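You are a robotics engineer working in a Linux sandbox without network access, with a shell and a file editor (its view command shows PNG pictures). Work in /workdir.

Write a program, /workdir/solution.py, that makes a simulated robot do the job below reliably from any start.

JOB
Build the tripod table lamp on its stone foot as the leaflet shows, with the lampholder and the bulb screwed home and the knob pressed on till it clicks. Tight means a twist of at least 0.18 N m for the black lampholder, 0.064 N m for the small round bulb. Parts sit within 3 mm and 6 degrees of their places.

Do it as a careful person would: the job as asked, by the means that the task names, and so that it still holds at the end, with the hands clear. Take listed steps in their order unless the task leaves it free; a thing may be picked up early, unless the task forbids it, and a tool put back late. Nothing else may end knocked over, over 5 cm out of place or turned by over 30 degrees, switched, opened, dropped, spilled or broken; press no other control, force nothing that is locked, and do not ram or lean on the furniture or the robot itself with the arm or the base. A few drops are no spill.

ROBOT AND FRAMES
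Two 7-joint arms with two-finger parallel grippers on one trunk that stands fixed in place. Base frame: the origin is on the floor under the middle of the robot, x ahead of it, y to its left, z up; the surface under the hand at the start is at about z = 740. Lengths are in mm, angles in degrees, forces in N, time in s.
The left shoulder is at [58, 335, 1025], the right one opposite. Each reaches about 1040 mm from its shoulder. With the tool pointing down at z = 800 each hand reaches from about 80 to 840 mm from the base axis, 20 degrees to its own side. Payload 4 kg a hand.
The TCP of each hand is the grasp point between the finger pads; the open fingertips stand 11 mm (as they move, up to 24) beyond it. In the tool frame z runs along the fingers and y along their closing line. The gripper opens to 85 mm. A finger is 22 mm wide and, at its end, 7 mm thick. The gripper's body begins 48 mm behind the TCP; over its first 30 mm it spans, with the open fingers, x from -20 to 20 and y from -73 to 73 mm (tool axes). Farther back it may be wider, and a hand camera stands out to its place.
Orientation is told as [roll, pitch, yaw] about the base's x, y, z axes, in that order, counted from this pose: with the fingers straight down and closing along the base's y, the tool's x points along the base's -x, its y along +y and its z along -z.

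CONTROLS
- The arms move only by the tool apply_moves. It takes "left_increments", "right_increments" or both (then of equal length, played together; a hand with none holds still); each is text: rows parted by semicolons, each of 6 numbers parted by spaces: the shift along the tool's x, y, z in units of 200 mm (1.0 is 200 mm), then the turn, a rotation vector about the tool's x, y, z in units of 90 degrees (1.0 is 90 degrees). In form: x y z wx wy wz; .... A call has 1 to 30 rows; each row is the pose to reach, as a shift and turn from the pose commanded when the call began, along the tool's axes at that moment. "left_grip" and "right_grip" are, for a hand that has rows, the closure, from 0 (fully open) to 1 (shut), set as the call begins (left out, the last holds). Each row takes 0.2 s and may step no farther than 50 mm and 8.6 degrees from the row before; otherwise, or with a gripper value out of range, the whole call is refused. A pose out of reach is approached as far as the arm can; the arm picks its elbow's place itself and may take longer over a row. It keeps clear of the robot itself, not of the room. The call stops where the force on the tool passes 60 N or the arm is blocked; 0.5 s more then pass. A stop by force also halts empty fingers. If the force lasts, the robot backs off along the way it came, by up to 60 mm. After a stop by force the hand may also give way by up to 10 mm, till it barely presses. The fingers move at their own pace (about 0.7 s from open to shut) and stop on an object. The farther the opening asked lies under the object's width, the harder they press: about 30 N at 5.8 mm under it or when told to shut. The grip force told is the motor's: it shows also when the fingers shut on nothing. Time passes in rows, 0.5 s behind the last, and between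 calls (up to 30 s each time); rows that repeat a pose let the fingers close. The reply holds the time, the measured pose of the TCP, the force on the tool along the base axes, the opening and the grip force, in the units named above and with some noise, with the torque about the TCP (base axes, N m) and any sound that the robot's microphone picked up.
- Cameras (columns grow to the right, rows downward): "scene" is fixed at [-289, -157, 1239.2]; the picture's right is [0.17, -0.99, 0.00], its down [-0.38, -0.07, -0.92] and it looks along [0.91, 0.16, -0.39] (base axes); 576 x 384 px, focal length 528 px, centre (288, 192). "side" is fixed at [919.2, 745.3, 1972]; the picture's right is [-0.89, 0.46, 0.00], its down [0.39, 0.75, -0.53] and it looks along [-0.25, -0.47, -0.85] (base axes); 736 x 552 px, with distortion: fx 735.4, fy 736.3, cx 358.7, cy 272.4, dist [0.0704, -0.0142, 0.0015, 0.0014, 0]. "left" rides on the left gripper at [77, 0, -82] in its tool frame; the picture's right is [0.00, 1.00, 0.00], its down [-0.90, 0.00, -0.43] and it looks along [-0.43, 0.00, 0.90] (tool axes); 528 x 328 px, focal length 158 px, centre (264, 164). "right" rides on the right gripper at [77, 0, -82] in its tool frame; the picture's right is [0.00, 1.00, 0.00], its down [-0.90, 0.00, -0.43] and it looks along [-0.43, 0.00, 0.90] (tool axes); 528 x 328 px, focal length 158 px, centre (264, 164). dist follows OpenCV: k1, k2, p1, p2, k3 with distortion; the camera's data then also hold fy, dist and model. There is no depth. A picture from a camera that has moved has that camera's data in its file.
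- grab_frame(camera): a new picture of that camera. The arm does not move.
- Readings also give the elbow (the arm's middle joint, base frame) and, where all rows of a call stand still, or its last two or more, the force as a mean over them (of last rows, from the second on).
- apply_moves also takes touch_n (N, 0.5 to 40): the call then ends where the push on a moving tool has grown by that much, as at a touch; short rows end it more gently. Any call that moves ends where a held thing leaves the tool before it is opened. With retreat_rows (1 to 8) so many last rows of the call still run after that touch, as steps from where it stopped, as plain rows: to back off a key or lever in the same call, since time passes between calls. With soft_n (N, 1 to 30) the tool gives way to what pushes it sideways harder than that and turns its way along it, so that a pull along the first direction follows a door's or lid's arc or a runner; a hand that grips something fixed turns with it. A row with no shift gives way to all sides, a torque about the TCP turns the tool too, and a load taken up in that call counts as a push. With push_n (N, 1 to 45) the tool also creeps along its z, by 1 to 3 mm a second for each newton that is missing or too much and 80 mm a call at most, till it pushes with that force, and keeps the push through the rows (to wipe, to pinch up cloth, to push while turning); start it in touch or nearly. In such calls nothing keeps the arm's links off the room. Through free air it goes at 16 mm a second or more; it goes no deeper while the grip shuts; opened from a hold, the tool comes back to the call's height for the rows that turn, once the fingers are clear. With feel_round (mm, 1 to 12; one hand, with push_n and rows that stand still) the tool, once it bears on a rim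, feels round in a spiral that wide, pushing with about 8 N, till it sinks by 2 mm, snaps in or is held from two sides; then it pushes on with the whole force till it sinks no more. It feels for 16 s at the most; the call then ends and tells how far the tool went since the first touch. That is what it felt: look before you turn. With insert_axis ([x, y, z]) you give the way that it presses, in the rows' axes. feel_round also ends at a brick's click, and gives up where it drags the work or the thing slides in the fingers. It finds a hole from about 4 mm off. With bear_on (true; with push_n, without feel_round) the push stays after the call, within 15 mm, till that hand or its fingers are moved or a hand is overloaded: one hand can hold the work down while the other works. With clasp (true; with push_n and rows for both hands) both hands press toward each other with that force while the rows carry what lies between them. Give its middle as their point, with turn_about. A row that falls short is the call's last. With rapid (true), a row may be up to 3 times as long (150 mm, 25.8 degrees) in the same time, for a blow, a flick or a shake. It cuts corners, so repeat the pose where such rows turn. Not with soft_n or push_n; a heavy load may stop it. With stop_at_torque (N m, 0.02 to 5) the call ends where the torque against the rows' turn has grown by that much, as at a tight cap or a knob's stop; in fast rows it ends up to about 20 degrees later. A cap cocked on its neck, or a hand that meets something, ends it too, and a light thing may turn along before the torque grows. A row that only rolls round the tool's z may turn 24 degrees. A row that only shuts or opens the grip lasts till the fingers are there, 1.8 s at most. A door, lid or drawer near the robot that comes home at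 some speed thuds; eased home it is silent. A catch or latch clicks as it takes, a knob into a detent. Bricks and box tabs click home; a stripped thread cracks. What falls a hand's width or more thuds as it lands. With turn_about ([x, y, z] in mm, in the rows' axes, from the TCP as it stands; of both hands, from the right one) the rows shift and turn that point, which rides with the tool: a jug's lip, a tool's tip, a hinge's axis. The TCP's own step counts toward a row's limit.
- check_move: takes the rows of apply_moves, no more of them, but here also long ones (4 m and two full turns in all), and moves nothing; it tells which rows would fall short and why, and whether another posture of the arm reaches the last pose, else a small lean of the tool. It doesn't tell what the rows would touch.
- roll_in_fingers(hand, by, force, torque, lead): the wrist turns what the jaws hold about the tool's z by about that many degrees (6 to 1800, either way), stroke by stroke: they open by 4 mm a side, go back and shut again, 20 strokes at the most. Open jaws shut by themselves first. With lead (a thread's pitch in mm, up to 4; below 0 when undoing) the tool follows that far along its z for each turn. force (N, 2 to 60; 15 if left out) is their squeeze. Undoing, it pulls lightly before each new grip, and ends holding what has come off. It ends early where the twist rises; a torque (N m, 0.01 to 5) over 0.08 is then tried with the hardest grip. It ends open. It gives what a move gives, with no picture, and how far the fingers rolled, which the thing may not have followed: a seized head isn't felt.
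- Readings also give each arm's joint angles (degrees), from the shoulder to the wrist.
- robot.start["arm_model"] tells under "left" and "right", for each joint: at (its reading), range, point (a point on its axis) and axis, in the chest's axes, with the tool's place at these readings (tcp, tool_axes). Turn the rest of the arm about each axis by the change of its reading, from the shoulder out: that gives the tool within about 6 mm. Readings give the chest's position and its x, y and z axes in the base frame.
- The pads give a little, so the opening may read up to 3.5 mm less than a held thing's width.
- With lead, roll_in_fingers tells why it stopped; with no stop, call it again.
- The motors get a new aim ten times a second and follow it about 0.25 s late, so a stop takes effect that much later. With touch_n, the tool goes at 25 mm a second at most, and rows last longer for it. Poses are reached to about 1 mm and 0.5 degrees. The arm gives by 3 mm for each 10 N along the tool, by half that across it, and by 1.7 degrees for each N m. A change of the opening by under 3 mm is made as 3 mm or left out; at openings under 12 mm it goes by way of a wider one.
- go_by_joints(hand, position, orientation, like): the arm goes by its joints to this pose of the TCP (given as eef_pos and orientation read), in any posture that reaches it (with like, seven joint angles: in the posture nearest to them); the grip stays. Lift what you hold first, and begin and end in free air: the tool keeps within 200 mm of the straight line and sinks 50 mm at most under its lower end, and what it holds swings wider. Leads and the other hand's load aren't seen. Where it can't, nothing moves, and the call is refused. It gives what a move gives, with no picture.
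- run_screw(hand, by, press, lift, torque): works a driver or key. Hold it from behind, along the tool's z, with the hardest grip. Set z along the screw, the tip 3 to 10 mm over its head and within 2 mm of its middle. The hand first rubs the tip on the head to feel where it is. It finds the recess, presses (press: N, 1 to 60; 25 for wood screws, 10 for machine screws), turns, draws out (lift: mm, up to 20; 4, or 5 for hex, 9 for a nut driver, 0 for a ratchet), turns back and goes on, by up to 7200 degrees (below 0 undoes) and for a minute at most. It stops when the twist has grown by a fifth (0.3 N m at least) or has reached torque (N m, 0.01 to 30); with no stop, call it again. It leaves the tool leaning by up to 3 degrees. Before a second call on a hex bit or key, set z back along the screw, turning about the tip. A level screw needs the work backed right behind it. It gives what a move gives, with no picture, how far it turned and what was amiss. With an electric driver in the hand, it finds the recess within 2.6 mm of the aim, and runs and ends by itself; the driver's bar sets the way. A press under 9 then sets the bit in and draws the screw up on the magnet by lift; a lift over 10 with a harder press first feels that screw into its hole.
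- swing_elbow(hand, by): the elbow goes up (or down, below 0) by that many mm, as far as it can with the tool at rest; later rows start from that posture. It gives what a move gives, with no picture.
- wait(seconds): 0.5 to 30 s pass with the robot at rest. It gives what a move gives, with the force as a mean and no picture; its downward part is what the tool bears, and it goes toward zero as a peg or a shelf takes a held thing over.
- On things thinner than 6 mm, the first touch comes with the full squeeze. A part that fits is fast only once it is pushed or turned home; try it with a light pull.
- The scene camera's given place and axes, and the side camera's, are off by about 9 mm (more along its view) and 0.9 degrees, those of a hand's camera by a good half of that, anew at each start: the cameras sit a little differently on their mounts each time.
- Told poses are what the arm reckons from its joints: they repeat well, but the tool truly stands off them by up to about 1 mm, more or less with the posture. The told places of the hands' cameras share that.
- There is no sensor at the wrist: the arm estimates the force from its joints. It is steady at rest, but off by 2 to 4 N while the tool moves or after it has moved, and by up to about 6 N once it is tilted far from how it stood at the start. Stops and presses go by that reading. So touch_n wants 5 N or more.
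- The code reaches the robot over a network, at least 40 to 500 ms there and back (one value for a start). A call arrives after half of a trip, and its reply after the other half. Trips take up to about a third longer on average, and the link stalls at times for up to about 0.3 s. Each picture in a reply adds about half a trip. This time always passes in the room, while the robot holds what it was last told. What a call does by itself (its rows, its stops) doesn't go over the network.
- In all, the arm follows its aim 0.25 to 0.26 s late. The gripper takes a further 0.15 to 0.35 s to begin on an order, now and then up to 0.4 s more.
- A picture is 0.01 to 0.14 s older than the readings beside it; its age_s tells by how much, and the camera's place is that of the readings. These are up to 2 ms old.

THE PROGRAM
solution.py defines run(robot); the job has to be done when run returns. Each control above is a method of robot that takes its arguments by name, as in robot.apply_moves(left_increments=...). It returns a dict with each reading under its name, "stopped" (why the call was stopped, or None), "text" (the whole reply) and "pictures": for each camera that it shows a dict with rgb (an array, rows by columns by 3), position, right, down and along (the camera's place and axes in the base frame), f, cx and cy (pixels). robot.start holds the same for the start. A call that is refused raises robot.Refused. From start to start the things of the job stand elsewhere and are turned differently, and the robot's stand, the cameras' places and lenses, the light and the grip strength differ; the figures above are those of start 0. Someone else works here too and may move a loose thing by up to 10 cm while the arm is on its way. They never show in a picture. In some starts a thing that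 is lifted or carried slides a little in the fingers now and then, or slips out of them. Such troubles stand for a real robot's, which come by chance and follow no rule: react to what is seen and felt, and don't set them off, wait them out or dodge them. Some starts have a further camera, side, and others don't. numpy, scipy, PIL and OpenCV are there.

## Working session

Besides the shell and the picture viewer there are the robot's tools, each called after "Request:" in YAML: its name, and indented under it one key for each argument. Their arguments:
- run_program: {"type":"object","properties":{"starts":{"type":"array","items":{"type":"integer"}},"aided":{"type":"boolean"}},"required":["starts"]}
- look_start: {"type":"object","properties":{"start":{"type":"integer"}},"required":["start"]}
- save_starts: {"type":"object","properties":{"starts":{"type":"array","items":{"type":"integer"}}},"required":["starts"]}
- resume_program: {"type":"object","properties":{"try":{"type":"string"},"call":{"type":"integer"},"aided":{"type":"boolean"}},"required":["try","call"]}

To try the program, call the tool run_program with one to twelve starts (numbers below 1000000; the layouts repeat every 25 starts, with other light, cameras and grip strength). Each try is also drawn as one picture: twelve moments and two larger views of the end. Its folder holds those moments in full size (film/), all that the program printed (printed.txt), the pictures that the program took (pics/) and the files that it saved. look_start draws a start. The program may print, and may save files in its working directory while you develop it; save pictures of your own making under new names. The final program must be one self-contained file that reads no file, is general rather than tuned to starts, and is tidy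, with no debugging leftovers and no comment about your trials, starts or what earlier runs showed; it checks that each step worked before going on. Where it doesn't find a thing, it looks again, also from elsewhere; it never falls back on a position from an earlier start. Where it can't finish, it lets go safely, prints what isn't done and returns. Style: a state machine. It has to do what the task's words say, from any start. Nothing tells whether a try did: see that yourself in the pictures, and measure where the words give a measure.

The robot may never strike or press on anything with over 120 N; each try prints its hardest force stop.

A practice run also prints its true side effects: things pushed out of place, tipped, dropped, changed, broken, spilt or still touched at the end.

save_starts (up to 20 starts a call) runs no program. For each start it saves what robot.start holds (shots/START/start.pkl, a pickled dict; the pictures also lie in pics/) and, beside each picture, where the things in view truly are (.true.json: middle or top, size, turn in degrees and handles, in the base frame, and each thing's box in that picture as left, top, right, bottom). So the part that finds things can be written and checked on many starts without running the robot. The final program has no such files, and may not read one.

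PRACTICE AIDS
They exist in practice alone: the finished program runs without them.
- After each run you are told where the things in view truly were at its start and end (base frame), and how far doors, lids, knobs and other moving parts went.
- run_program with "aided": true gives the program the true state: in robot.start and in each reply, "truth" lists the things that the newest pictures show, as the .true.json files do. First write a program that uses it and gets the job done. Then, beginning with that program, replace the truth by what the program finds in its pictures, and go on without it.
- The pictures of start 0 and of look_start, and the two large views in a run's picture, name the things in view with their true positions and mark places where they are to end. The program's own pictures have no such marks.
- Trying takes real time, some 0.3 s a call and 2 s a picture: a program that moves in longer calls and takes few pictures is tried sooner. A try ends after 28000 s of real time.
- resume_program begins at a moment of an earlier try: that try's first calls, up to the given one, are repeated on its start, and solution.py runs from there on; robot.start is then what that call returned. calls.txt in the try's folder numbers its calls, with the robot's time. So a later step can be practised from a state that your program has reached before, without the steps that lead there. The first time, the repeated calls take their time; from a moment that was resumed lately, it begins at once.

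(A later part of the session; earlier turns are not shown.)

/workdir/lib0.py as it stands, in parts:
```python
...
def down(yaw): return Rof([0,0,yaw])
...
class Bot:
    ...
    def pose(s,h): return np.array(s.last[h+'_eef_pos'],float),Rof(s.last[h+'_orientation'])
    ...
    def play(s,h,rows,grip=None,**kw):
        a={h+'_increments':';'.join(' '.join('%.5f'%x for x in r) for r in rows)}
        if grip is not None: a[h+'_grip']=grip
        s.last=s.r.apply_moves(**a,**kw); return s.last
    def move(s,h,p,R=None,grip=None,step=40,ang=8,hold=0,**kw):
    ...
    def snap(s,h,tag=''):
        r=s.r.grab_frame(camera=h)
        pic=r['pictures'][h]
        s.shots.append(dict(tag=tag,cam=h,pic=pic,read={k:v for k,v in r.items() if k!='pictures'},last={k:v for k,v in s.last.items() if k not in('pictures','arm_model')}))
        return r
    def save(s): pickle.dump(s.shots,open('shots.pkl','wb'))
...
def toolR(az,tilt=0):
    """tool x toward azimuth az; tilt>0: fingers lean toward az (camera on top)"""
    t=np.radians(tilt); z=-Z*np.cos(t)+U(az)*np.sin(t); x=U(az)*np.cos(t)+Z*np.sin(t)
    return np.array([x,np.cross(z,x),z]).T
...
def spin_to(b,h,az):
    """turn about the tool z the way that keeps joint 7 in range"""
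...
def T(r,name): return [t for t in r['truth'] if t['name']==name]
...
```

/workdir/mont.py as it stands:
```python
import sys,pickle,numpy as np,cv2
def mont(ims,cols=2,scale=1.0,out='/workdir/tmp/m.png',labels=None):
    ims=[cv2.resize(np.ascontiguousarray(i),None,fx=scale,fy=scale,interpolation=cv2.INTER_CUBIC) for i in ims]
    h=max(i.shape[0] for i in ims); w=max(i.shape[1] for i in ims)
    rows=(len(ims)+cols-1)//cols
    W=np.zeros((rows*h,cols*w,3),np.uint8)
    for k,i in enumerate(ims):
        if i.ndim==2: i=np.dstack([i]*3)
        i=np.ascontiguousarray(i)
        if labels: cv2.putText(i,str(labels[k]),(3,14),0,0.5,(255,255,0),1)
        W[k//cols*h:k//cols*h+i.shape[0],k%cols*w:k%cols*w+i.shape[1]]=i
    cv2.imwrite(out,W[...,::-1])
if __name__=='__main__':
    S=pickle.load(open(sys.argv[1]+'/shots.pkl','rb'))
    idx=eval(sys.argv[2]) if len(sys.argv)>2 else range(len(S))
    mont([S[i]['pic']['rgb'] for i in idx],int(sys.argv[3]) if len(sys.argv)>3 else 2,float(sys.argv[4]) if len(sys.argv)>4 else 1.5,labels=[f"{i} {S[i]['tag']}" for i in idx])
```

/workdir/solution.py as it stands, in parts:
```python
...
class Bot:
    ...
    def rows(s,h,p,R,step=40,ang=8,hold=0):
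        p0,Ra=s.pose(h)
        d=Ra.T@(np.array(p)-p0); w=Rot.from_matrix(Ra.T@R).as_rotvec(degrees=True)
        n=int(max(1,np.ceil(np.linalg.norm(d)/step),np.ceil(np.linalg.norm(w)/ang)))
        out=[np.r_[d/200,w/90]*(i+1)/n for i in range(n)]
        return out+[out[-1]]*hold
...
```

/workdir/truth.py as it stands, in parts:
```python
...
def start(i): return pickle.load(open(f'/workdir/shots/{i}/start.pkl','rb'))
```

View /workdir/tmp/m.png

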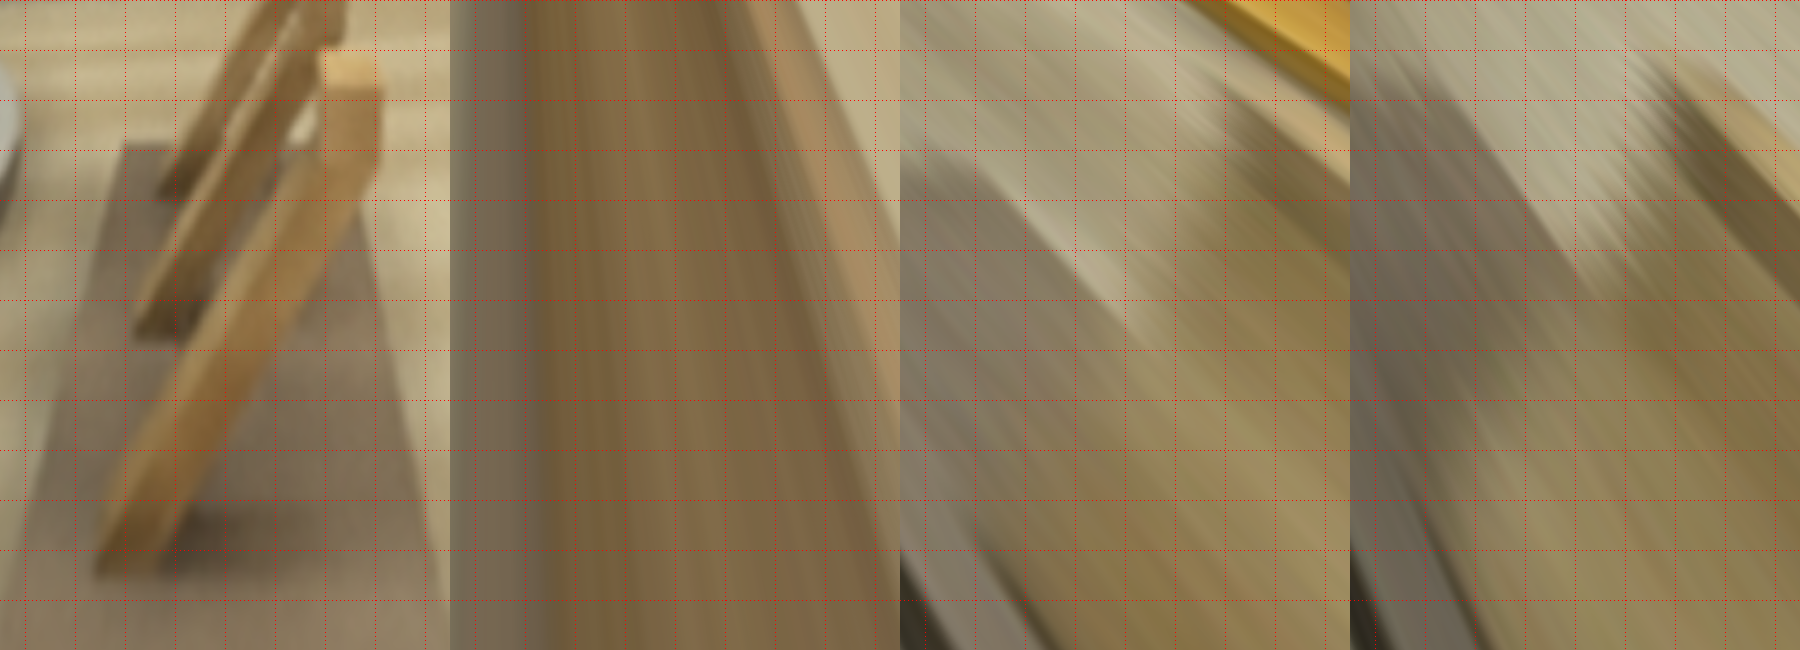

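```bash
cd /workdir; cat > e3.py <<'E'
def run(robot):
    b=Bot(robot); h='right'
    b.move('left',[300,500,1100],down(0))
    spin_to(b,h,60)
    P=np.array([400,30,900.]); R=toolR(60)
    b.move(h,P+[0,0,60],R); b.move(h,P,R)
    p0,_=b.pose(h); acc=np.zeros(3)
    for d in [(0,0,0),(0,0,0),(.5,0,0),(.5,0,0),(.5,0,0),(-.5,0,0),(-.5,0,0),(-.5,0,0),(0,2,0),(0,-2,0),(0,.3,0),(0,0,-1),(0,0,1),(10,0,0),(-10,0,0),(0,0,-30),(0,0,30),(0,0,-30),(0,0,30),(0,0,0)]:
        acc+=d
        r=b.play(h,[np.r_[R.T@np.array(d,float)/200,0,0,0]])
        print(d,np.round(b.pose(h)[0]-p0-acc,1),r[h+'_orientation'],r[h+'_wrist_force'],r[h+'_torque'],r['t'])
    r=robot.wait(seconds=2); b.last=r; print(np.round(b.pose(h)[0]-p0-acc,1))
    for g in [0,.25,.5,.7,.85,1]:
        b.move(h,[400,30,790],R,grip=g,hold=4)
        b.snap(h,f'grip {g}')
        r=b.move(h,[400,30,745],R,step=1.5,touch_n=6)
        print(g,r['text'].split('\n')[0:1],r[h+'_eef_pos'],r[h+'_opening'],r[h+'_wrist_force'],r[h+'_gripper_force'],r['stopped'])
    b.move(h,[400,30,960],R,grip=.5)
    b.move(h,[638,-82,960],R)
    b.move(h,[638,-82,900],R)
    b.snap(h,'rod'); 
    r=b.move(h,[638,-82,900],R,grip=1,hold=6); print(r['text'])
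    r=b.move(h,[638,-82,908],R,hold=3); print(r['text'])
    b.snap(h,'rod'); 
    r=b.move(h,[540,-130,908],toolR(0),hold=3,step=10,ang=4); print(r['text'])
    r=b.move(h,[540,-130,890],step=1,touch_n=6); print(r['text'])
    r=b.move(h,b.pose(h)[0],grip=.5,hold=4)
    b.move(h,[540,-130,960])
    b.snap(h,'rod'); 
    print(robot.check_move(right_increments='0.5 0 0 0 0 0;1 0 0 0 0 0;1.5 0 0 0 0 0;0 0 0 0 0 2'))
    b.save()
E
cat lib0.py e3.py > solution.py
```

```text
(no output)
```

Request:
run_program:
  starts: [2]

```text
start 2: the program ran to its end; ended at 96 s after 56 calls; force stops 0; side effects: none; picture: runs/006_start2/film.png
truly, at the start (base frame, mm): stone lamp foot middle [638.0, -82.0, 825.0], turned -140.0 degrees; oak lamp leg middle [672.0, 134.0, 804.0], turned -129.0 degrees; oak lamp leg middle [705.0, 108.0, 804.0], turned -129.0 degrees; oak lamp leg middle [738.0, 82.0, 804.0], turned -129.0 degrees; brass leg collar middle [521.0, -6.0, 748.0], turned 13.0 degrees; walnut bead middle [403.0, -97.0, 766.0], turned -131.0 degrees; brass neck sleeve middle [364.0, -142.0, 766.0], turned -131.0 degrees; brass lamp cup middle [784.0, 214.0, 746.0], turned 168.0 degrees; cream cover sleeve middle [452.0, -138.0, 774.0], turned -131.0 degrees; opal diffuser tube middle [778.0, -26.0, 786.0], turned -1.0 degrees; navy lampshade middle [538.0, -280.0, 787.0], turned 52.0 degrees; black lampholder middle [412.0, -184.0, 775.0], turned -131.0 degrees; small round bulb middle [373.0, -229.0, 779.0], turned -131.0 degrees; black dimmer knob middle [325.0, -187.0, 766.0], turned -131.0 degrees; leg rack middle [703.0, 106.0, 751.0], turned -129.0 degrees; lamp fittings board middle [388.0, -163.0, 753.0], turned -131.0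 degrees
truly, at the end (base frame, mm): stone lamp foot middle [566.0, -131.0, 825.0], turned 165.0 degrees; oak lamp leg middle [672.0, 134.0, 804.0], turned -129.0 degrees; oak lamp leg middle [705.0, 108.0, 804.0], turned -129.0 degrees; oak lamp leg middle [738.0, 82.0, 804.0], turned -129.0 degrees; brass leg collar middle [521.0, -6.0, 748.0], turned 13.0 degrees; walnut bead middle [402.0, -97.0, 766.0], turned -131.0 degrees; brass neck sleeve middle [363.0, -142.0, 766.0], turned -131.0 degrees; brass lamp cup middle [784.0, 214.0, 746.0], turned 168.0 degrees; cream cover sleeve middle [451.0, -138.0, 774.0], turned -131.0 degrees; opal diffuser tube middle [778.0, -26.0, 786.0], turned -1.0 degrees; navy lampshade middle [538.0, -280.0, 787.0], turned 52.0 degrees; black lampholder middle [412.0, -184.0, 775.0], turned -131.0 degrees; small round bulb middle [372.0, -229.0, 779.0], turned -131.0 degrees; black dimmer knob middle [324.0, -187.0, 766.0], turned -131.0 degrees; lamp fittings board middle [387.0, -163.0, 753.0], turned -131.0 degrees; leg rack middle [703.0, 106.0, 751.0], turned -129.0 degrees
3, 0.4, -0.2]
left_mean force: [0.33, 0.45, -0.19]
left_torque: [-0.1, -0.01, 0.0]
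left_opening: 85.1
left_gripper_force: 0.1
left_joint angles: [-106.0, 31.3, -109.5, 97.7, 29.4, 93.3, 175.4]
left_elbow: [-11.9, 532.1, 1387.0]
right_eef_pos: [541.4, -130.4, 909.7]
right_orientation: [-0.1, 0.2, -179.5]
right_wrist_force: [4.1, 0.3, -7.4]
right_mean force: [4.18, 0.48, -7.42]
right_torque: [-0.18, 0.18, -0.06]
right_opening: 7.2
right_gripper_force: 39.6
right_joint angles: [33.3, 35.8, 18.2, 83.5, -11.9, 62.4, -12.3]
right_elbow: [269.9, -199.2, 1365.0]
right joints allow a turn about the tool's z of: [200.0, -240.0]
chest position: [0.3, 0.2, 1024.7]
chest axes: [[1.0, 0.0, -0.0002], [0.0, 1.0, 0.0], [0.0002, 0.0, 1.0]]
move right [ 540 -130  890] err [ 1.6 -0.2 19.6] [-0.1  0.3  0.1] F [2.9, 0.5, -8.9] open 7.2 stopped in row 6 (right hand): the force on the tool changed by as much as was asked; the commanded pose now lies on the row's line, as far along as the tool got
t: 92.2
left_eef_pos: [300.4, 499.9, 1099.2]
left_orientation: [0.0, 0.0, 0.0]
left_wrist_force: [0.3, 0.4, -0.1]
left_torque: [-0.11, 0.0, 0.01]
left_opening: 85.1
left_gripper_force: 0.2
left_joint angles: [-106.0, 31.3, -109.5, 97.7, 29.4, 93.3, 175.4]
left_elbow: [-11.9, 532.1, 1387.0]
right_eef_pos: [541.6, -130.2, 909.6]
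right_orientation: [0.0, -0.1, -179.4]
right_wrist_force: [2.9, 0.5, -8.9]
right_torque: [-0.3, 0.03, 0.03]
right_opening: 7.2
right_gripper_force: 40.5
right_joint angles: [33.2, 36.0, 18.1, 83.1, -11.8, 62.8, -12.3]
right_elbow: [271.0, -199.2, 1364.0]
right joints allow a turn about the tool's z of: [200.0, -240.0]
chest position: [0.3, 0.2, 1024.7]
chest axes: [[1.0, 0.0, -0.0002], [0.0, 1.0, 0.0], [0.0002, 0.0, 1.0]]
stopped in row 6 (right hand): the force on the tool changed by as much as was asked; the commanded pose now lies on the row's line, as far along as the tool got
move right [ 541.6 -130.2  909.6] err [-1.1 -0.3 -0.2] [ 0.  -0.  -0.5] F [1.1, 2.1, -0.8] open 42.8 
move right [ 540 -130  960] err [-0.6  0.1  0.3] [0. 0. 0.] F [0.2, -0.7, -0.6] open 42.8 
{'stopped': None, 'text': 'right hand would fall short: row 2, 3, 4 (row 2: joint 4 at its end (1 is at the shoulder); short by 15.0 mm and 0.0 degrees; another posture of the arm reaches the last pose)', 'right hand would fall short': 'row 2, 3, 4 (row 2: joint 4 at its end (1 is at the shoulder); short by 15.0 mm and 0.0 degrees; another posture of the arm reaches the last pose)', 'pictures': {}}
```

```bash
cd /workdir; grep -vE "^(left_|chest|right_elbow|right_joint)" runs/006_start2/printed.txt | cut -c1-330 | head -100
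```

```text
move left [ 300  500 1100] err [-0.1  0.4 -0.6] [-0.1 -0.1 -0. ] F [-0.1, 0.0, 0.6] open 85.1 
spin -120.0 137.7 53.3
move right [400.  30. 960.] err [ 0.  -0.2 -1.2] [0.  0.  0.1] F [-0.4, -0.9, 1.0] open 85.1 
move right [400.  30. 900.] err [0.  0.  0.4] [-0.09  0.05  0.1 ] F [0.0, -0.2, 1.0] open 85.1 
(0, 0, 0) [ 0.  -0.1  0.3] [0.0, -0.1, -119.9] [0.0, -0.1, 0.7] [0.06, 0.04, -0.19] 10.1
(0, 0, 0) [ 0.  -0.1  0.3] [0.0, -0.1, -119.9] [0.0, -0.2, 0.7] [0.07, 0.05, -0.18] 10.9
(0.5, 0, 0) [ 0.2 -0.6  0.7] [0.0, -0.1, -119.9] [-1.4, -0.9, 0.2] [0.14, -0.14, -0.17] 11.8
(0.5, 0, 0) [-0.4 -0.6  0.5] [0.0, -0.1, -119.9] [-1.4, -0.9, 0.2] [0.15, -0.14, -0.18] 12.6
(0.5, 0, 0) [-0.9 -0.5  0.6] [0.0, -0.1, -119.9] [-1.4, -0.9, 0.2] [0.15, -0.14, -0.19] 13.5
(-0.5, 0, 0) [-0.4 -0.5  0.6] [0.0, -0.1, -119.9] [-1.4, -0.9, 0.2] [0.15, -0.15, -0.18] 14.3
(-0.5, 0, 0) [ 0.1 -0.5  0.6] [0.0, -0.1, -119.9] [-1.3, -1.0, 0.2] [0.17, -0.15, -0.18] 15.2
(-0.5, 0, 0) [-0.3  0.   0.4] [0.0, -0.1, -119.9] [-1.9, -2.1, 1.0] [0.33, -0.21, -0.09] 16.0
(0, 2, 0) [ 0.2 -0.2  0.1] [0.0, -0.1, -120.0] [-1.1, 0.5, -0.7] [-0.15, -0.11, -0.1] 16.8
(0, -2, 0) [ 0.1 -0.3 -0.5] [0.0, -0.1, -119.9] [0.2, 1.9, -1.1] [-0.34, 0.09, -0.06] 17.7
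(0, 0.3, 0) [ 0.1 -0.5 -0.3] [0.0, -0.1, -119.9] [0.1, 1.9, -1.1] [-0.33, 0.06, -0.05] 18.5
(0, 0, -1) [ 0.1 -0.5  0.6] [0.0, -0.1, -119.9] [0.2, 1.8, -1.1] [-0.31, 0.08, -0.06] 19.4
(0, 0, 1) [ 0.1 -0.5 -0.4] [0.0, -0.1, -119.9] [0.1, 1.9, -1.1] [-0.32, 0.07, -0.06] 20.2
(10, 0, 0) [ 0.6 -0.1 -0.4] [-0.1, -0.1, -119.9] [-0.7, 1.0, -0.8] [-0.18, -0.1, -0.01] 21.1
(-10, 0, 0) [ 0.3 -0.7  0.1] [0.0, -0.1, -119.9] [0.4, 0.9, -1.3] [-0.25, 0.07, 0.04] 21.9
(0, 0, -30) [ 0.5 -0.5  0.5] [0.0, -0.1, -119.9] [0.0, -0.7, 2.1] [0.01, -0.11, -0.01] 22.7
(0, 0, 30) [-0.1 -0.4  0.5] [0.0, 0.0, -119.9] [0.0, -0.4, -2.2] [0.08, 0.1, 0.04] 23.6
(0, 0, -30) [0.6 0.  0. ] [0.0, -0.1, -119.9] [-0.3, 1.0, 0.5] [0.01, -0.1, -0.02] 24.4
(0, 0, 30) [-0.2 -0.2  0. ] [0.0, 0.0, -119.9] [1.4, 1.5, -0.7] [-0.22, 0.24, 0.19] 25.3
(0, 0, 0) [ 0.  -0.5  0.2] [0.0, -0.1, -119.9] [1.5, 1.3, -0.2] [-0.19, 0.28, 0.23] 26.1
[-0.1 -0.5  0.1]
move right [400  30 790] err [0.5 0.3 0.4] [-0.09  0.05  0.1 ] F [-1.1, 0.1, -1.2] open 85.1 
move right [400  30 745] err [ 0.4 -0.1  5.7] [-0.14 -0.04  0.1 ] F [-1.2, -0.9, 0.9] open 85.1 stopped in row 30 (right hand): the force on the tool changed by as much as was asked; the commanded pose now lies on the row's line, as far along as the tool got
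0 ['t: 37.6'] [400.4, 29.9, 750.7] 85.1 [-1.2, -0.9, 0.9] 0.3 stopped in row 30 (right hand): the force on the tool changed by as much as was asked; the commanded pose now lies on the row's line, as far along as the tool got
move right [400  30 790] err [-0.6 -0.1  0. ] [ 0.26 -0.15 -0.5 ] F [-0.3, 0.6, 0.1] open 64.4 
move right [400  30 745] err [-0.5  0.6 12.6] [ 0.17 -0.1   0.  ] F [-0.5, -0.4, 1.3] open 64.4 stopped in row 26 (right hand): the force on the tool changed by as much as was asked; the commanded pose now lies on the row's line, as far along as the tool got
0.25 ['t: 45.3'] [399.5, 30.6, 757.6] 64.4 [-0.5, -0.4, 1.3] 0.0 stopped in row 26 (right hand): the force on the tool changed by as much as was asked; the commanded pose now lies on the row's line, as far along as the tool got
move right [400  30 790] err [ 0.7 -0.9 -0.1] [-0.22  0.01  0.  ] F [0.9, 1.4, -0.1] open 42.4 
move right [400  30 745] err [ 0.6  0.2 16.9] [-0.22  0.01  0.  ] F [0.7, -0.4, 0.8] open 42.4 stopped in row 22 (right hand): the force on the tool changed by as much as was asked; the commanded pose now lies on the row's line, as far along as the tool got
0.5 ['t: 52.2'] [400.6, 30.2, 761.9] 42.4 [0.7, -0.4, 0.8] 0.0 stopped in row 22 (right hand): the force on the tool changed by as much as was asked; the commanded pose now lies on the row's line, as far along as the tool got
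move right [400  30 790] err [-1.   0.   0.1] [ 0.09 -0.05  0.  ] F [-0.6, 1.5, -1.4] open 25.3 
move right [400  30 745] err [ 0.2  0.2 12.7] [ 0.09 -0.05 -0.1 ] F [-2.1, 0.4, 0.6] open 25.3 stopped in row 25 (right hand): the force on the tool changed by as much as was asked; the commanded pose now lies on the row's line, as far along as the tool got
0.7 ['t: 59.7'] [400.2, 30.2, 757.7] 25.3 [-2.1, 0.4, 0.6] 0.1 stopped in row 25 (right hand): the force on the tool changed by as much as was asked; the commanded pose now lies on the row's line, as far along as the tool got
move right [400  30 790] err [ 0.2 -0.2 -0.2] [ 0.09 -0.05  0.  ] F [-0.6, 1.0, -2.3] open 12.3 
move right [400  30 745] err [-0.1  0.1  0.8] [ 0.09 -0.05  0.  ] F [0.1, -1.0, 0.9] open 12.3 
0.85 ['t: 68.2'] [399.9, 30.1, 745.8] 12.3 [0.1, -1.0, 0.9] 0.1 None
move right [400  30 790] err [-0.4  0.  -1.1] [-0.26  0.15  0.3 ] F [0.5, 1.5, -1.3] open 0.0 
move right [400  30 745] err [-0.1 -0.3  0.4] [ 0.14  0.04 -0.2 ] F [-1.0, 1.1, 1.9] open 0.0 
1 ['t: 76.9'] [399.9, 29.7, 745.4] 0.0 [-1.0, 1.1, 1.9] 29.6 None
move right [400  30 960] err [0.2 0.3 0.7] [0.  0.  0.3] F [-0.3, 1.0, -1.7] open 42.8 
move right [638 -82 960] err [ 0.1 -0.6 -1. ] [ 0.1   0.17 -0.1 ] F [0.2, 0.9, -0.2] open 42.8 
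move right [638 -82 900] err [ 0.2 -0.3 -0.1] [ 0.   0.  -0.2] F [1.2, 0.8, 2.4] open 42.8 
move right [638 -82 900] err [ 0.1 -0.1 -0.6] [-0.05 -0.09  0.2 ] F [2.5, -0.2, 0.6] open 7.6 
t: 84.3
right_eef_pos: [638.1, -82.1, 899.4]
right_orientation: [0.1, 0.0, -119.8]
right_wrist_force: [2.5, -0.2, 0.6]
right_mean force: [2.31, 0.2, 0.38]
right_torque: [-0.28, 0.11, -0.04]
right_opening: 7.6
right_gripper_force: 39.6
right joints allow a turn about the tool's z of: [240.0, -150.0]
move right [638 -82 908] err [-0.5  0.1  0.3] [-0.09  0.05 -0.3 ] F [0.0, -0.2, -11.0] open 7.6 
t: 85.8
right_eef_pos: [637.5, -81.9, 908.3]
right_orientation: [0.0, -0.1, -120.3]
right_wrist_force: [0.0, -0.2, -11.0]
right_mean force: [0.19, 0.24, -10.45]
right_torque: [-0.11, -0.01, 0.03]
right_opening: 7.6
right_gripper_force: 40.3
right joints allow a turn about the tool's z of: [240.0, -150.0]
move right [ 540 -130  908] err [ 1.4 -0.4  1.7] [ 0.1 -0.2  0.5] F [4.1, 0.3, -7.4] open 7.2 
t: 90.2
right_eef_pos: [541.4, -130.4, 909.7]
right_orientation: [-0.1, 0.2, -179.5]
right_wrist_force: [4.1, 0.3, -7.4]
right_mean force: [4.18, 0.48, -7.42]
right_torque: [-0.18, 0.18, -0.06]
right_opening: 7.2
right_gripper_force: 39.6
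right joints allow a turn about the tool's z of: [200.0, -240.0]
move right [ 540 -130  890] err [ 1.6 -0.2 19.6] [-0.1  0.3  0.1] F [2.9, 0.5, -8.9] open 7.2 stopped in row 6 (right hand): the force on the tool changed by as much as was asked; the commanded pose now lies on the row's line, as far along as the tool got
t: 92.2
right_eef_pos: [541.6, -130.2, 909.6]
right_orientation: [0.0, -0.1, -179.4]
right_wrist_force: [2.9, 0.5, -8.9]
right_torque: [-0.3, 0.03, 0.03]
right_opening: 7.2
right_gripper_force: 40.5
right joints allow a turn about the tool's z of: [200.0, -240.0]
stopped in row 6 (right hand): the force on the tool changed by as much as was asked; the commanded pose now lies on the row's line, as far along as the tool got
move right [ 541.6 -130.2  909.6] err [-1.1 -0.3 -0.2] [ 0.  -0.  -0.5] F [1.1, 2.1, -0.8] open 42.8 
move right [ 540 -130  960] err [-0.6  0.1  0.3] [0. 0. 0.] F [0.2, -0.7, -0.6] open 42.8 
{'stopped': None, 'text': 'right hand would fall short: row 2, 3, 4 (row 2: joint 4 at its end (1 is at the shoulder); short by 15.0 mm and 0.0 degrees; another posture of the arm reaches the last pose)', 'right hand would fall short': 'row 2, 3, 4 (row 2: joint 4 at its end (1 is at the shoulder); short by 15.0 mm and 0.0 degre
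```

```bash
mkdir -p /workdir/src; cd /workdir; cat > src/a_base.py <<'E'
"""Builds the tripod table lamp with two arms and their hand cameras.

Lengths are in mm, angles in degrees, forces in N; places are in the base frame.
A tool pose is (position, azimuth, tilt) with a level closing line: the azimuth is
that of the camera's side of the hand, and a tilt above 0 leans the fingers that way.
"""
import itertools

import cv2
import numpy as np
from scipy.spatial import ConvexHull
from scipy.spatial.transform import Rotation

UP = np.array([0.0, 0.0, 1.0])
EYE = np.eye(3)
TABLE_Z = 740.0


class Trouble(Exception):
    """A step could not be done as planned."""


def wrap(angle):
    return (angle + 180.0) % 360.0 - 180.0


def heading(angle):
    a = np.radians(angle)
    return np.array([np.cos(a), np.sin(a), 0.0])


def bearing(vector):
    return float(np.degrees(np.arctan2(vector[1], vector[0])))


def norm(vector):
    return float(np.linalg.norm(vector))


def unit(vector):
    return vector / (np.linalg.norm(vector, axis=-1, keepdims=True) + 1e-12)


def turn(rotvec):
    return cv2.Rodrigues(np.radians(np.asarray(rotvec, float)))[0]


def turn_of(matrix):
    return Rotation.from_matrix(matrix).as_rotvec(degrees=True)


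def tool_axes(azimuth, tilt):
    c, s = np.cos(np.radians(tilt)), np.sin(np.radians(tilt))
    x, z = heading(azimuth) * c + UP * s, heading(azimuth) * s - UP * c
    return np.column_stack([x, np.cross(z, x), z])


class Frame:
    """A rigid placement: origin p and axes R."""

    def __init__(self, p=(0, 0, 0), R=EYE):
        self.p, self.R = np.array(p, float), np.array(R, float)

    def out(self, points):
        return np.asarray(points, float) @ self.R.T + self.p

    def into(self, points):
        return (np.asarray(points, float) - self.p) @ self.R

    def __mul__(self, other):
        return Frame(self.out(other.p), self.R @ other.R)

    def inverse(self):
        return Frame(-self.p @ self.R, self.R.T)

    def shifted(self, shift):
        return Frame(self.p + shift, self.R)

    @property
    def yaw(self):
        return bearing(self.R[:, 0])

    @property
    def lean(self):
        return float(np.degrees(np.arccos(np.clip(self.R[2, 2], -1, 1))))


def standing(x, y, z, yaw=0.0):
    return Frame((x, y, z), turn((0, 0, yaw)))


class Pose(Frame):
    """A tool pose with a level closing line."""

    def __init__(self, p, azimuth, tilt):
        super().__init__(p, tool_axes(azimuth, tilt))
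        self.azimuth, self.tilt = float(azimuth), float(tilt)

    def shifted(self, shift):
        return Pose(self.p + shift, self.azimuth, self.tilt)

    def at_height(self, z):
        return Pose((self.p[0], self.p[1], z), self.azimuth, self.tilt)

    def toward(self, other, share):
        return Pose(self.p + (other.p - self.p) * share, self.azimuth + (other.azimuth - self.azimuth) * share,
                    self.tilt + (other.tilt - self.tilt) * share)
E
cat > src/d_arm.py <<'E'


# ---------------------------------------------------------------- arms

WRIST_BACK = 310.0
WRIST_REACH = (265.0, 724.0)
FULL_OPENING = 85.0


def rows_text(rows):
    return ";".join(" ".join("%.5f" % v for v in row) for row in rows)


class Arm:
    """One arm: keeps its commanded pose and turns tool poses into rows."""

    def __init__(self, robot, side):
        self.robot, self.side, self.reply = robot, side, robot.start
        model = robot.start["arm_model"][side]
        chest = Frame(robot.start["chest position"], np.array(robot.start["chest axes"]).T)
        self.shoulder = chest.out(model["point"][1])
        self.outward = np.sign(self.shoulder[1])
        self.roll_sign = -np.sign(np.dot(model["axis"][6], model["tool_axes"][2]))
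        self.aim = self.measured(self.bearing_to(self.tool) + self.roll_sign * self.read("joint angles")[6])

    def read(self, key):
        return self.reply[self.side + "_" + key]

    @property
    def tool(self):
        R = Rotation.from_euler("xyz", self.read("orientation"), degrees=True).as_matrix()
        return Frame(self.read("eef_pos"), R @ np.diag([-1.0, 1.0, -1.0]))

    @property
    def opening(self):
        return float(self.read("opening"))

    @property
    def force(self):
        return np.array(self.read("wrist_force"), float)

    def measured(self, near_azimuth):
        tool = self.tool
        azimuth = near_azimuth + wrap(bearing(tool.R[:, 1]) + 90 - near_azimuth)
        return Pose(tool.p, azimuth, np.degrees(np.arctan2(tool.R[2, 0], -tool.R[2, 2])))

    def wrist(self, pose):
        return pose.p - pose.R[:, 2] * WRIST_BACK - self.shoulder

    def bearing_to(self, pose):
        return bearing(self.wrist(pose))

    def twist(self, pose):
        """How far the hand is rolled from the middle of its range at this pose."""
        return wrap(pose.azimuth - self.bearing_to(pose))

    def unwound(self, pose):
        """The same pose, its azimuth counted the way round that the wrist can roll."""
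        return Pose(pose.p, self.bearing_to(pose) + self.twist(pose), pose.tilt)

    def within_reach(self, pose):
        return WRIST_REACH[0] <= norm(self.wrist(pose)) <= WRIST_REACH[1]

    def poses_along(self, waypoints, step, turn_step):
        poses, last = [], self.aim
        for pose in waypoints:
            swing = np.hypot(pose.azimuth - last.azimuth, pose.tilt - last.tilt)
            count = int(max(1, np.ceil(norm(pose.p - last.p) / step), np.ceil(swing / turn_step)))
            poses += [last.toward(pose, (i + 1) / count) for i in range(count)]
            last = pose
        return poses

    def rows_to(self, poses):
        base = self.aim
        return rows_text(np.r_[base.into(p.p) / 200, turn_of(base.R.T @ p.R) / 90] for p in poses)

    def can_follow(self, waypoints):
        poses = self.poses_along(waypoints, 2000, 80)
        reply = self.robot.check_move(**{self.side + "_increments": self.rows_to(poses)})
        return "would fall short" not in reply["text"]

    def play(self, poses, opening=None, **options):
        """One call of apply_moves; returns why it stopped, or None."""
        options[self.side + "_increments"] = self.rows_to(poses)
        if opening is not None:
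            options[self.side + "_grip"] = float(np.clip(1 - opening / FULL_OPENING, 0, 1))
        self.reply = self.robot.apply_moves(**options)
        now = self.measured(poses[-1].azimuth)
        astray = norm(now.p - poses[-1].p) > 2.5 or norm(turn_of(now.R.T @ poses[-1].R)) > 1.5
        self.aim = now if self.reply["stopped"] or astray else poses[-1]
        return self.reply["stopped"]

    def follow(self, waypoints, step=45.0, turn_step=8.2, opening=None, **options):
        """Goes through the waypoints; returns why it stopped, or None."""
        poses = self.poses_along(waypoints, step, turn_step)
        for i in range(0, len(poses), 30):
            stopped = self.play(poses[i:i + 30], opening, **options)
            if stopped:
                return stopped
            if self.aim is not poses[i:i + 30][-1] and norm(self.aim.p - poses[i:i + 30][-1].p) > 8:
                return "fell short"
        return None

    def set_opening(self, opening):
        self.play([self.aim], opening)
E
cat > e4.py <<'E'
import pickle,time
def run(robot):
    t0=time.time()
    A={s:Arm(robot,s) for s in('left','right')}
    shots=[]
    def snap(a,tag):
        r=robot.grab_frame(camera=a.side)
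        shots.append(dict(tag=tag,cam=a.side,pic=r['pictures'][a.side],opening=a.opening,joints=a.read('joint angles')))
        print(a.side,tag,a.read('joint angles'),a.read('elbow'),np.round(a.tool.p-a.aim.p,1),a.reply['t'],round(time.time()-t0))
    def at(a,b,r,z,tw,tilt): return Pose(np.r_[(a.shoulder+heading(b*a.outward)*r)[:2],z],(b+tw)*a.outward,tilt)
    def park(a): return at(a,50,340,1100,0,0)
    for a in A.values():
        print(a.side,a.aim.azimuth,a.read('joint angles'))
    a=A['right']; print(a.follow([a.aim.at_height(1090),park(a)])); print(a.read('joint angles'))
    for s in('left','right'):
        a=A[s]
        if s=='left': a.follow([a.aim.at_height(1090)])
        for k in [(-30,480,1070,-100,0),(-25,600,1070,0,25),(25,500,1070,-40,20),(30,380,1070,100,0)] if s=='left' else [(10,450,1070,70,10),(-20,560,1070,0,25),(-50,480,1070,-70,10)]:
            p=at(a,*k)
            print(a.can_follow([p]),a.follow([p,p])); snap(a,str(k))
        print(a.follow([park(a)]),a.read('joint angles'))
    print(robot.check_move(right_increments='0.1 0 0 0 0 0'))
    pickle.dump(shots,open('shots.pkl','wb'))
E
cat src/a_base.py src/d_arm.py e4.py > solution.py
```

```text
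(no output)
```

Request:
run_program:
  starts: [3,4]

```text
start 3: the program ran to its end; ended at 48 s after 27 calls; force stops 0; side effects: none; picture: runs/007_start3/film.png
truly, at the start (base frame, mm): stone lamp foot middle [451.0, 387.0, 825.0], turned -169.0 degrees; oak lamp leg middle [388.0, 536.0, 804.0], turned -72.0 degrees; oak lamp leg middle [428.0, 549.0, 804.0], turned -72.0 degrees; oak lamp leg middle [469.0, 561.0, 804.0], turned -72.0 degrees; brass leg collar middle [287.0, 366.0, 748.0], turned 141.0 degrees; walnut bead middle [255.0, 262.0, 766.0], turned -98.0 degrees; brass neck sleeve middle [246.0, 203.0, 766.0], turned -98.0 degrees; brass lamp cup middle [252.0, 568.0, 746.0], turned -142.0 degrees; cream cover sleeve middle [319.0, 253.0, 774.0], turned -98.0 degrees; opal diffuser tube middle [492.0, 667.0, 786.0], turned -20.0 degrees; navy lampshade middle [481.0, 200.0, 787.0], turned -102.0 degrees; black lampholder middle [310.0, 193.0, 775.0], turned -98.0 degrees; small round bulb middle [301.0, 134.0, 779.0], turned -98.0 degrees; black dimmer knob middle [238.0, 143.0, 766.0], turned -98.0 degrees; leg rack middle [429.0, 546.0, 751.0], turned -72.0 degrees; lamp fittings board middle [278.0, 198.0, 753.0], turned -98.0 degrees
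truly, at the end (base frame, mm): stone lamp foot middle [451.0, 387.0, 825.0], turned -169.0 degrees; oak lamp leg middle [388.0, 536.0, 804.0], turned -72.0 degrees; oak lamp leg middle [428.0, 549.0, 804.0], turned -72.0 degrees; oak lamp leg middle [469.0, 561.0, 804.0], turned -72.0 degrees; brass leg collar middle [287.0, 366.0, 748.0], turned 141.0 degrees; walnut bead middle [255.0, 262.0, 766.0], turned -98.0 degrees; brass neck sleeve middle [246.0, 203.0, 766.0], turned -98.0 degrees; brass lamp cup middle [252.0, 568.0, 746.0], turned -142.0 degrees; cream cover sleeve middle [319.0, 253.0, 774.0], turned -98.0 degrees; opal diffuser tube middle [492.0, 667.0, 786.0], turned -20.0 degrees; navy lampshade middle [481.0, 200.0, 787.0], turned -102.0 degrees; black lampholder middle [310.0, 193.0, 775.0], turned -98.0 degrees; small round bulb middle [301.0, 134.0, 779.0], turned -98.0 degrees; black dimmer knob middle [238.0, 143.0, 766.0], turned -98.0 degrees; leg rack middle [429.0, 546.0, 751.0], turned -72.0 degrees
left 180.0 [-11.8, 27.0, 32.2, 79.4, -14.3, 77.7, -135.8]
right 180.0 [53.4, 24.3, 6.0, 70.6, -2.5, 85.2, 132.2]
None
[2.5, 5.2, 58.6, 93.4, -4.7, 83.9, 6.7]
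False None
left (-30, 480, 1070, -100, 0) [9.2, 26.6, -33.9, 72.2, 14.6, 85.4, 88.7] [244.0, 307.0, 1402.9] [ 0.1  0.2 -0.3] 17.5 9
True None
left (-25, 600, 1070, 0, 25) [18.5, 22.4, -8.9, 79.6, 4.8, 53.0, -3.0] [212.9, 285.0, 1414.0] [-0.1 -0.1  0.5] 21.3 11
True None
left (25, 500, 1070, -40, 20) [-33.2, 16.3, 2.6, 86.2, -17.9, 65.5, 56.4] [156.0, 398.9, 1429.1] [-0.5 -0.1 -0.1] 24.6 13
True None
left (30, 380, 1070, 100, 0) [-9.6, 10.1, 25.8, 91.6, -4.3, 79.3, -94.2] [135.0, 348.9, 1439.0] [-0.1 -0.3  0.1] 29.3 16
None [-26.4, 3.8, 26.6, 93.0, -1.6, 83.5, 3.2]
True None
right (10, 450, 1070, 70, 10) [32.3, 22.9, 54.6, 82.6, -9.9, 78.8, -59.3] [207.0, -247.0, 1409.9] [ 0.  -0.3  0.3] 35.2 19
True None
right (-20, 560, 1070, 0, 25) [37.6, 18.1, 25.5, 87.1, -12.6, 51.9, 10.5] [169.0, -254.0, 1424.0] [0.5 0.2 0.1] 38.8 21
True None
right (-50, 480, 1070, -70, 10) [42.6, 21.4, -0.7, 76.2, -9.4, 80.2, 78.1] [177.0, -230.0, 1415.9] [-0.3 -0.1 -0.6] 42.4 23
None [-5.7, 4.6, 49.1, 93.2, -3.7, 83.7, 5.3]
{'stopped': None, 'text': 'every row is in reach', 'every row is in reach': '', 'pictures': {}}

start 4: the program ran to its end; ended at 38 s after 26 calls; force stops 0; side effects: none; picture: runs/007_start4/film.png
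truly, at the start (base frame, mm): stone lamp foot middle [658.0, -109.0, 825.0], turned -137.0 degrees; oak lamp leg middle [780.0, 76.0, 804.0], turned -159.0 degrees; oak lamp leg middle [795.0, 36.0, 804.0], turned -159.0 degrees; oak lamp leg middle [810.0, -3.0, 804.0], turned -159.0 degrees; brass leg collar middle [578.0, -31.0, 748.0], turned -43.0 degrees; walnut bead middle [474.0, -159.0, 766.0], turned -155.0 degrees; brass neck sleeve middle [419.0, -184.0, 766.0], turned -155.0 degrees; brass lamp cup middle [615.0, 66.0, 746.0], turned -16.0 degrees; cream cover sleeve middle [501.0, -217.0, 774.0], turned -155.0 degrees; opal diffuser tube middle [742.0, -222.0, 786.0], turned -172.0 degrees; navy lampshade middle [659.0, -388.0, 787.0], turned -49.0 degrees; black lampholder middle [447.0, -242.0, 775.0], turned -155.0 degrees; small round bulb middle [392.0, -268.0, 779.0], turned -155.0 degrees; black dimmer knob middle [365.0, -210.0, 766.0], turned -155.0 degrees; lamp fittings board middle [433.0, -213.0, 753.0], turned -155.0 degrees
truly, at the end (base frame, mm): stone lamp foot middle [658.0, -109.0, 825.0], turned -137.0 degrees; oak lamp leg middle [780.0, 76.0, 804.0], turned -159.0 degrees; oak lamp leg middle [795.0, 36.0, 804.0], turned -159.0 degrees; oak lamp leg middle [810.0, -3.0, 804.0], turned -159.0 degrees; brass leg collar middle [578.0, -31.0, 748.0], turned -43.0 degrees; walnut bead middle [474.0, -159.0, 766.0], turned -155.0 degrees; brass neck sleeve middle [419.0, -184.0, 766.0], turned -155.0 degrees; brass lamp cup middle [615.0, 66.0, 746.0], turned -16.0 degrees; cream cover sleeve middle [501.0, -217.0, 774.0], turned -155.0 degrees; opal diffuser tube middle [742.0, -222.0, 786.0], turned -172.0 degrees; navy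 lampshade middle [659.0, -388.0, 787.0], turned -49.0 degrees; black lampholder middle [447.0, -242.0, 775.0], turned -155.0 degrees; small round bulb middle [392.0, -268.0, 779.0], turned -155.0 degrees; black dimmer knob middle [365.0, -210.0, 766.0], turned -155.0 degrees
left -180.0 [15.8, 20.1, -20.8, 76.8, 7.1, 84.3, 143.8]
right -180.00000000000003 [33.0, 35.4, 65.9, 84.6, -32.4, 80.9, -146.0]
None
[-6.5, 4.6, 48.9, 93.2, -3.8, 83.8, 5.6]
True None
left (-30, 480, 1070, -100, 0) [22.4, 23.8, -11.2, 72.3, 4.8, 84.3, 97.0] [217.9, 271.1, 1410.0] [-0.1  0.   0.2] 7.3 4
True None
left (-25, 600, 1070, 0, 25) [32.4, 22.3, 12.4, 79.7, -7.6, 53.5, 6.1] [199.1, 248.0, 1414.1] [-0.3 -0.2  0.1] 11.2 7
True None
left (25, 500, 1070, -40, 20) [-16.7, 17.2, 25.2, 86.3, -25.7, 68.0, 62.7] [180.0, 372.0, 1426.0] [-0.1  0.6  0.3] 14.6 9
True None
left (30, 380, 1070, 100, 0) [12.0, 13.4, 54.5, 91.9, -11.2, 80.4, -86.3] [162.0, 317.0, 1433.0] [ 0.4 -0.2 -0.4] 19.2 11
None [-6.9, 4.7, 48.5, 93.1, -3.7, 83.8, 5.9]
True None
right (10, 450, 1070, 70, 10) [23.2, 19.6, 39.3, 82.8, -3.2, 77.5, -65.2] [195.9, -279.2, 1420.0] [ 0.4  0.1 -0.6] 24.4 14
True None
right (-20, 560, 1070, 0, 25) [26.6, 17.3, 10.2, 86.8, -5.1, 51.2, 4.5] [175.0, -278.1, 1426.0] [0.6 0.2 0.7] 28.0 16
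True None
right (-50, 480, 1070, -70, 10) [33.1, 22.1, -15.3, 76.2, -3.8, 79.5, 73.3] [195.1, -248.9, 1415.1] [-0.2  0.1 -0.5] 31.7 18
None [-19.0, 4.2, 34.2, 92.8, -2.4, 83.8, 3.3]
{'stopped': None, 'text': 'every row is in reach', 'every row is in reach': '', 'pictures': {}}
```

```bash
cd /workdir; cat runs/007_start3/printed.txt runs/008_start4/printed.txt | cut -c1-200; python3 mont.py runs/008_start4 "range(7)" 3 1.1
```

```text
left 180.0 [-11.8, 27.0, 32.2, 79.4, -14.3, 77.7, -135.8]
right 180.0 [53.4, 24.3, 6.0, 70.6, -2.5, 85.2, 132.2]
None
[2.5, 5.2, 58.6, 93.4, -4.7, 83.9, 6.7]
False None
left (-30, 480, 1070, -100, 0) [9.2, 26.6, -33.9, 72.2, 14.6, 85.4, 88.7] [244.0, 307.0, 1402.9] [ 0.1  0.2 -0.3] 17.5 9
True None
left (-25, 600, 1070, 0, 25) [18.5, 22.4, -8.9, 79.6, 4.8, 53.0, -3.0] [212.9, 285.0, 1414.0] [-0.1 -0.1  0.5] 21.3 11
True None
left (25, 500, 1070, -40, 20) [-33.2, 16.3, 2.6, 86.2, -17.9, 65.5, 56.4] [156.0, 398.9, 1429.1] [-0.5 -0.1 -0.1] 24.6 13
True None
left (30, 380, 1070, 100, 0) [-9.6, 10.1, 25.8, 91.6, -4.3, 79.3, -94.2] [135.0, 348.9, 1439.0] [-0.1 -0.3  0.1] 29.3 16
None [-26.4, 3.8, 26.6, 93.0, -1.6, 83.5, 3.2]
True None
right (10, 450, 1070, 70, 10) [32.3, 22.9, 54.6, 82.6, -9.9, 78.8, -59.3] [207.0, -247.0, 1409.9] [ 0.  -0.3  0.3] 35.2 19
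True None
right (-20, 560, 1070, 0, 25) [37.6, 18.1, 25.5, 87.1, -12.6, 51.9, 10.5] [169.0, -254.0, 1424.0] [0.5 0.2 0.1] 38.8 21
True None
right (-50, 480, 1070, -70, 10) [42.6, 21.4, -0.7, 76.2, -9.4, 80.2, 78.1] [177.0, -230.0, 1415.9] [-0.3 -0.1 -0.6] 42.4 23
None [-5.7, 4.6, 49.1, 93.2, -3.7, 83.7, 5.3]
{'stopped': None, 'text': 'every row is in reach', 'every row is in reach': '', 'pictures': {}}cat: runs/008_start4/printed.txt: No such file or directory
Traceback (most recent call last):
  File "/workdir/mont.py", line 14, in <module>
    S=pickle.load(open(sys.argv[1]+'/shots.pkl','rb'))
                  ~~~~^^^^^^^^^^^^^^^^^^^^^^^^^^^^^^^
FileNotFoundError: [Errno 2] No such file or directory: 'runs/008_start4/shots.pkl'
```

View /workdir/tmp/m.png

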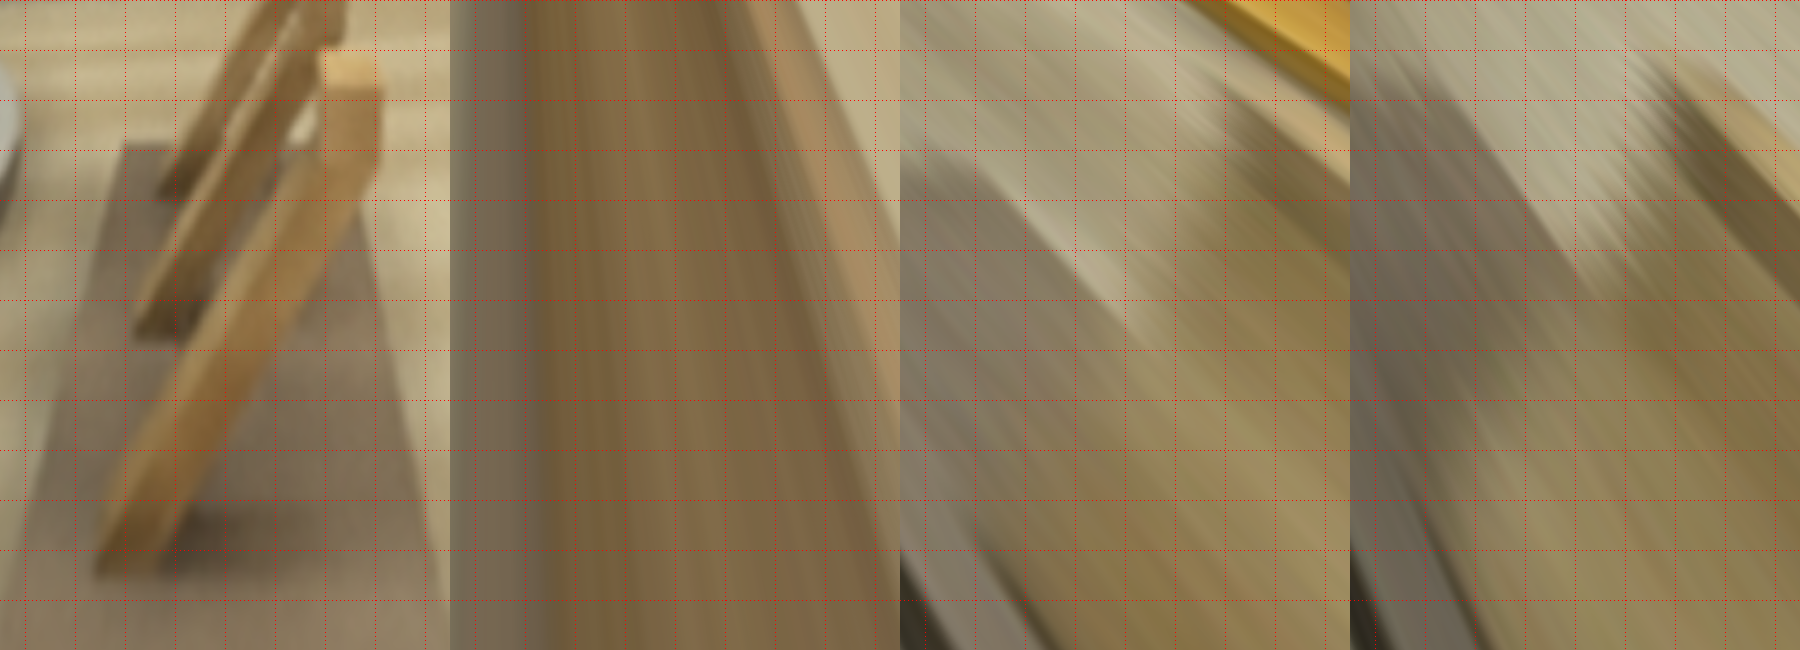

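```bash
cd /workdir; python3 - <<'E'
s=open('src/d_arm.py').read()
s=s.replace('''        base = self.aim
        return rows_text(np.r_[base.into(p.p) / 200, turn_of(base.R.T @ p.R) / 90] for p in poses)
''','''        rows, last = [], np.zeros(3)
        for pose in poses:
            short = turn_of(self.aim.R.T @ pose.R)
            last = min((short, short - 360 * unit(short)), key=lambda way: norm(way - last))
            rows.append(np.r_[self.aim.into(pose.p) / 200, last / 90])
        return rows_text(rows)
''')
open('src/d_arm.py','w').write(s)
E
sed -i 's/^import pickle,time/import pickle,time,builtins\ndef print(*a): builtins.print(*a,file=open("log.txt","a"))/' e4.py; cat src/a_base.py src/d_arm.py e4.py > solution.py
```

```text
(no output)
```

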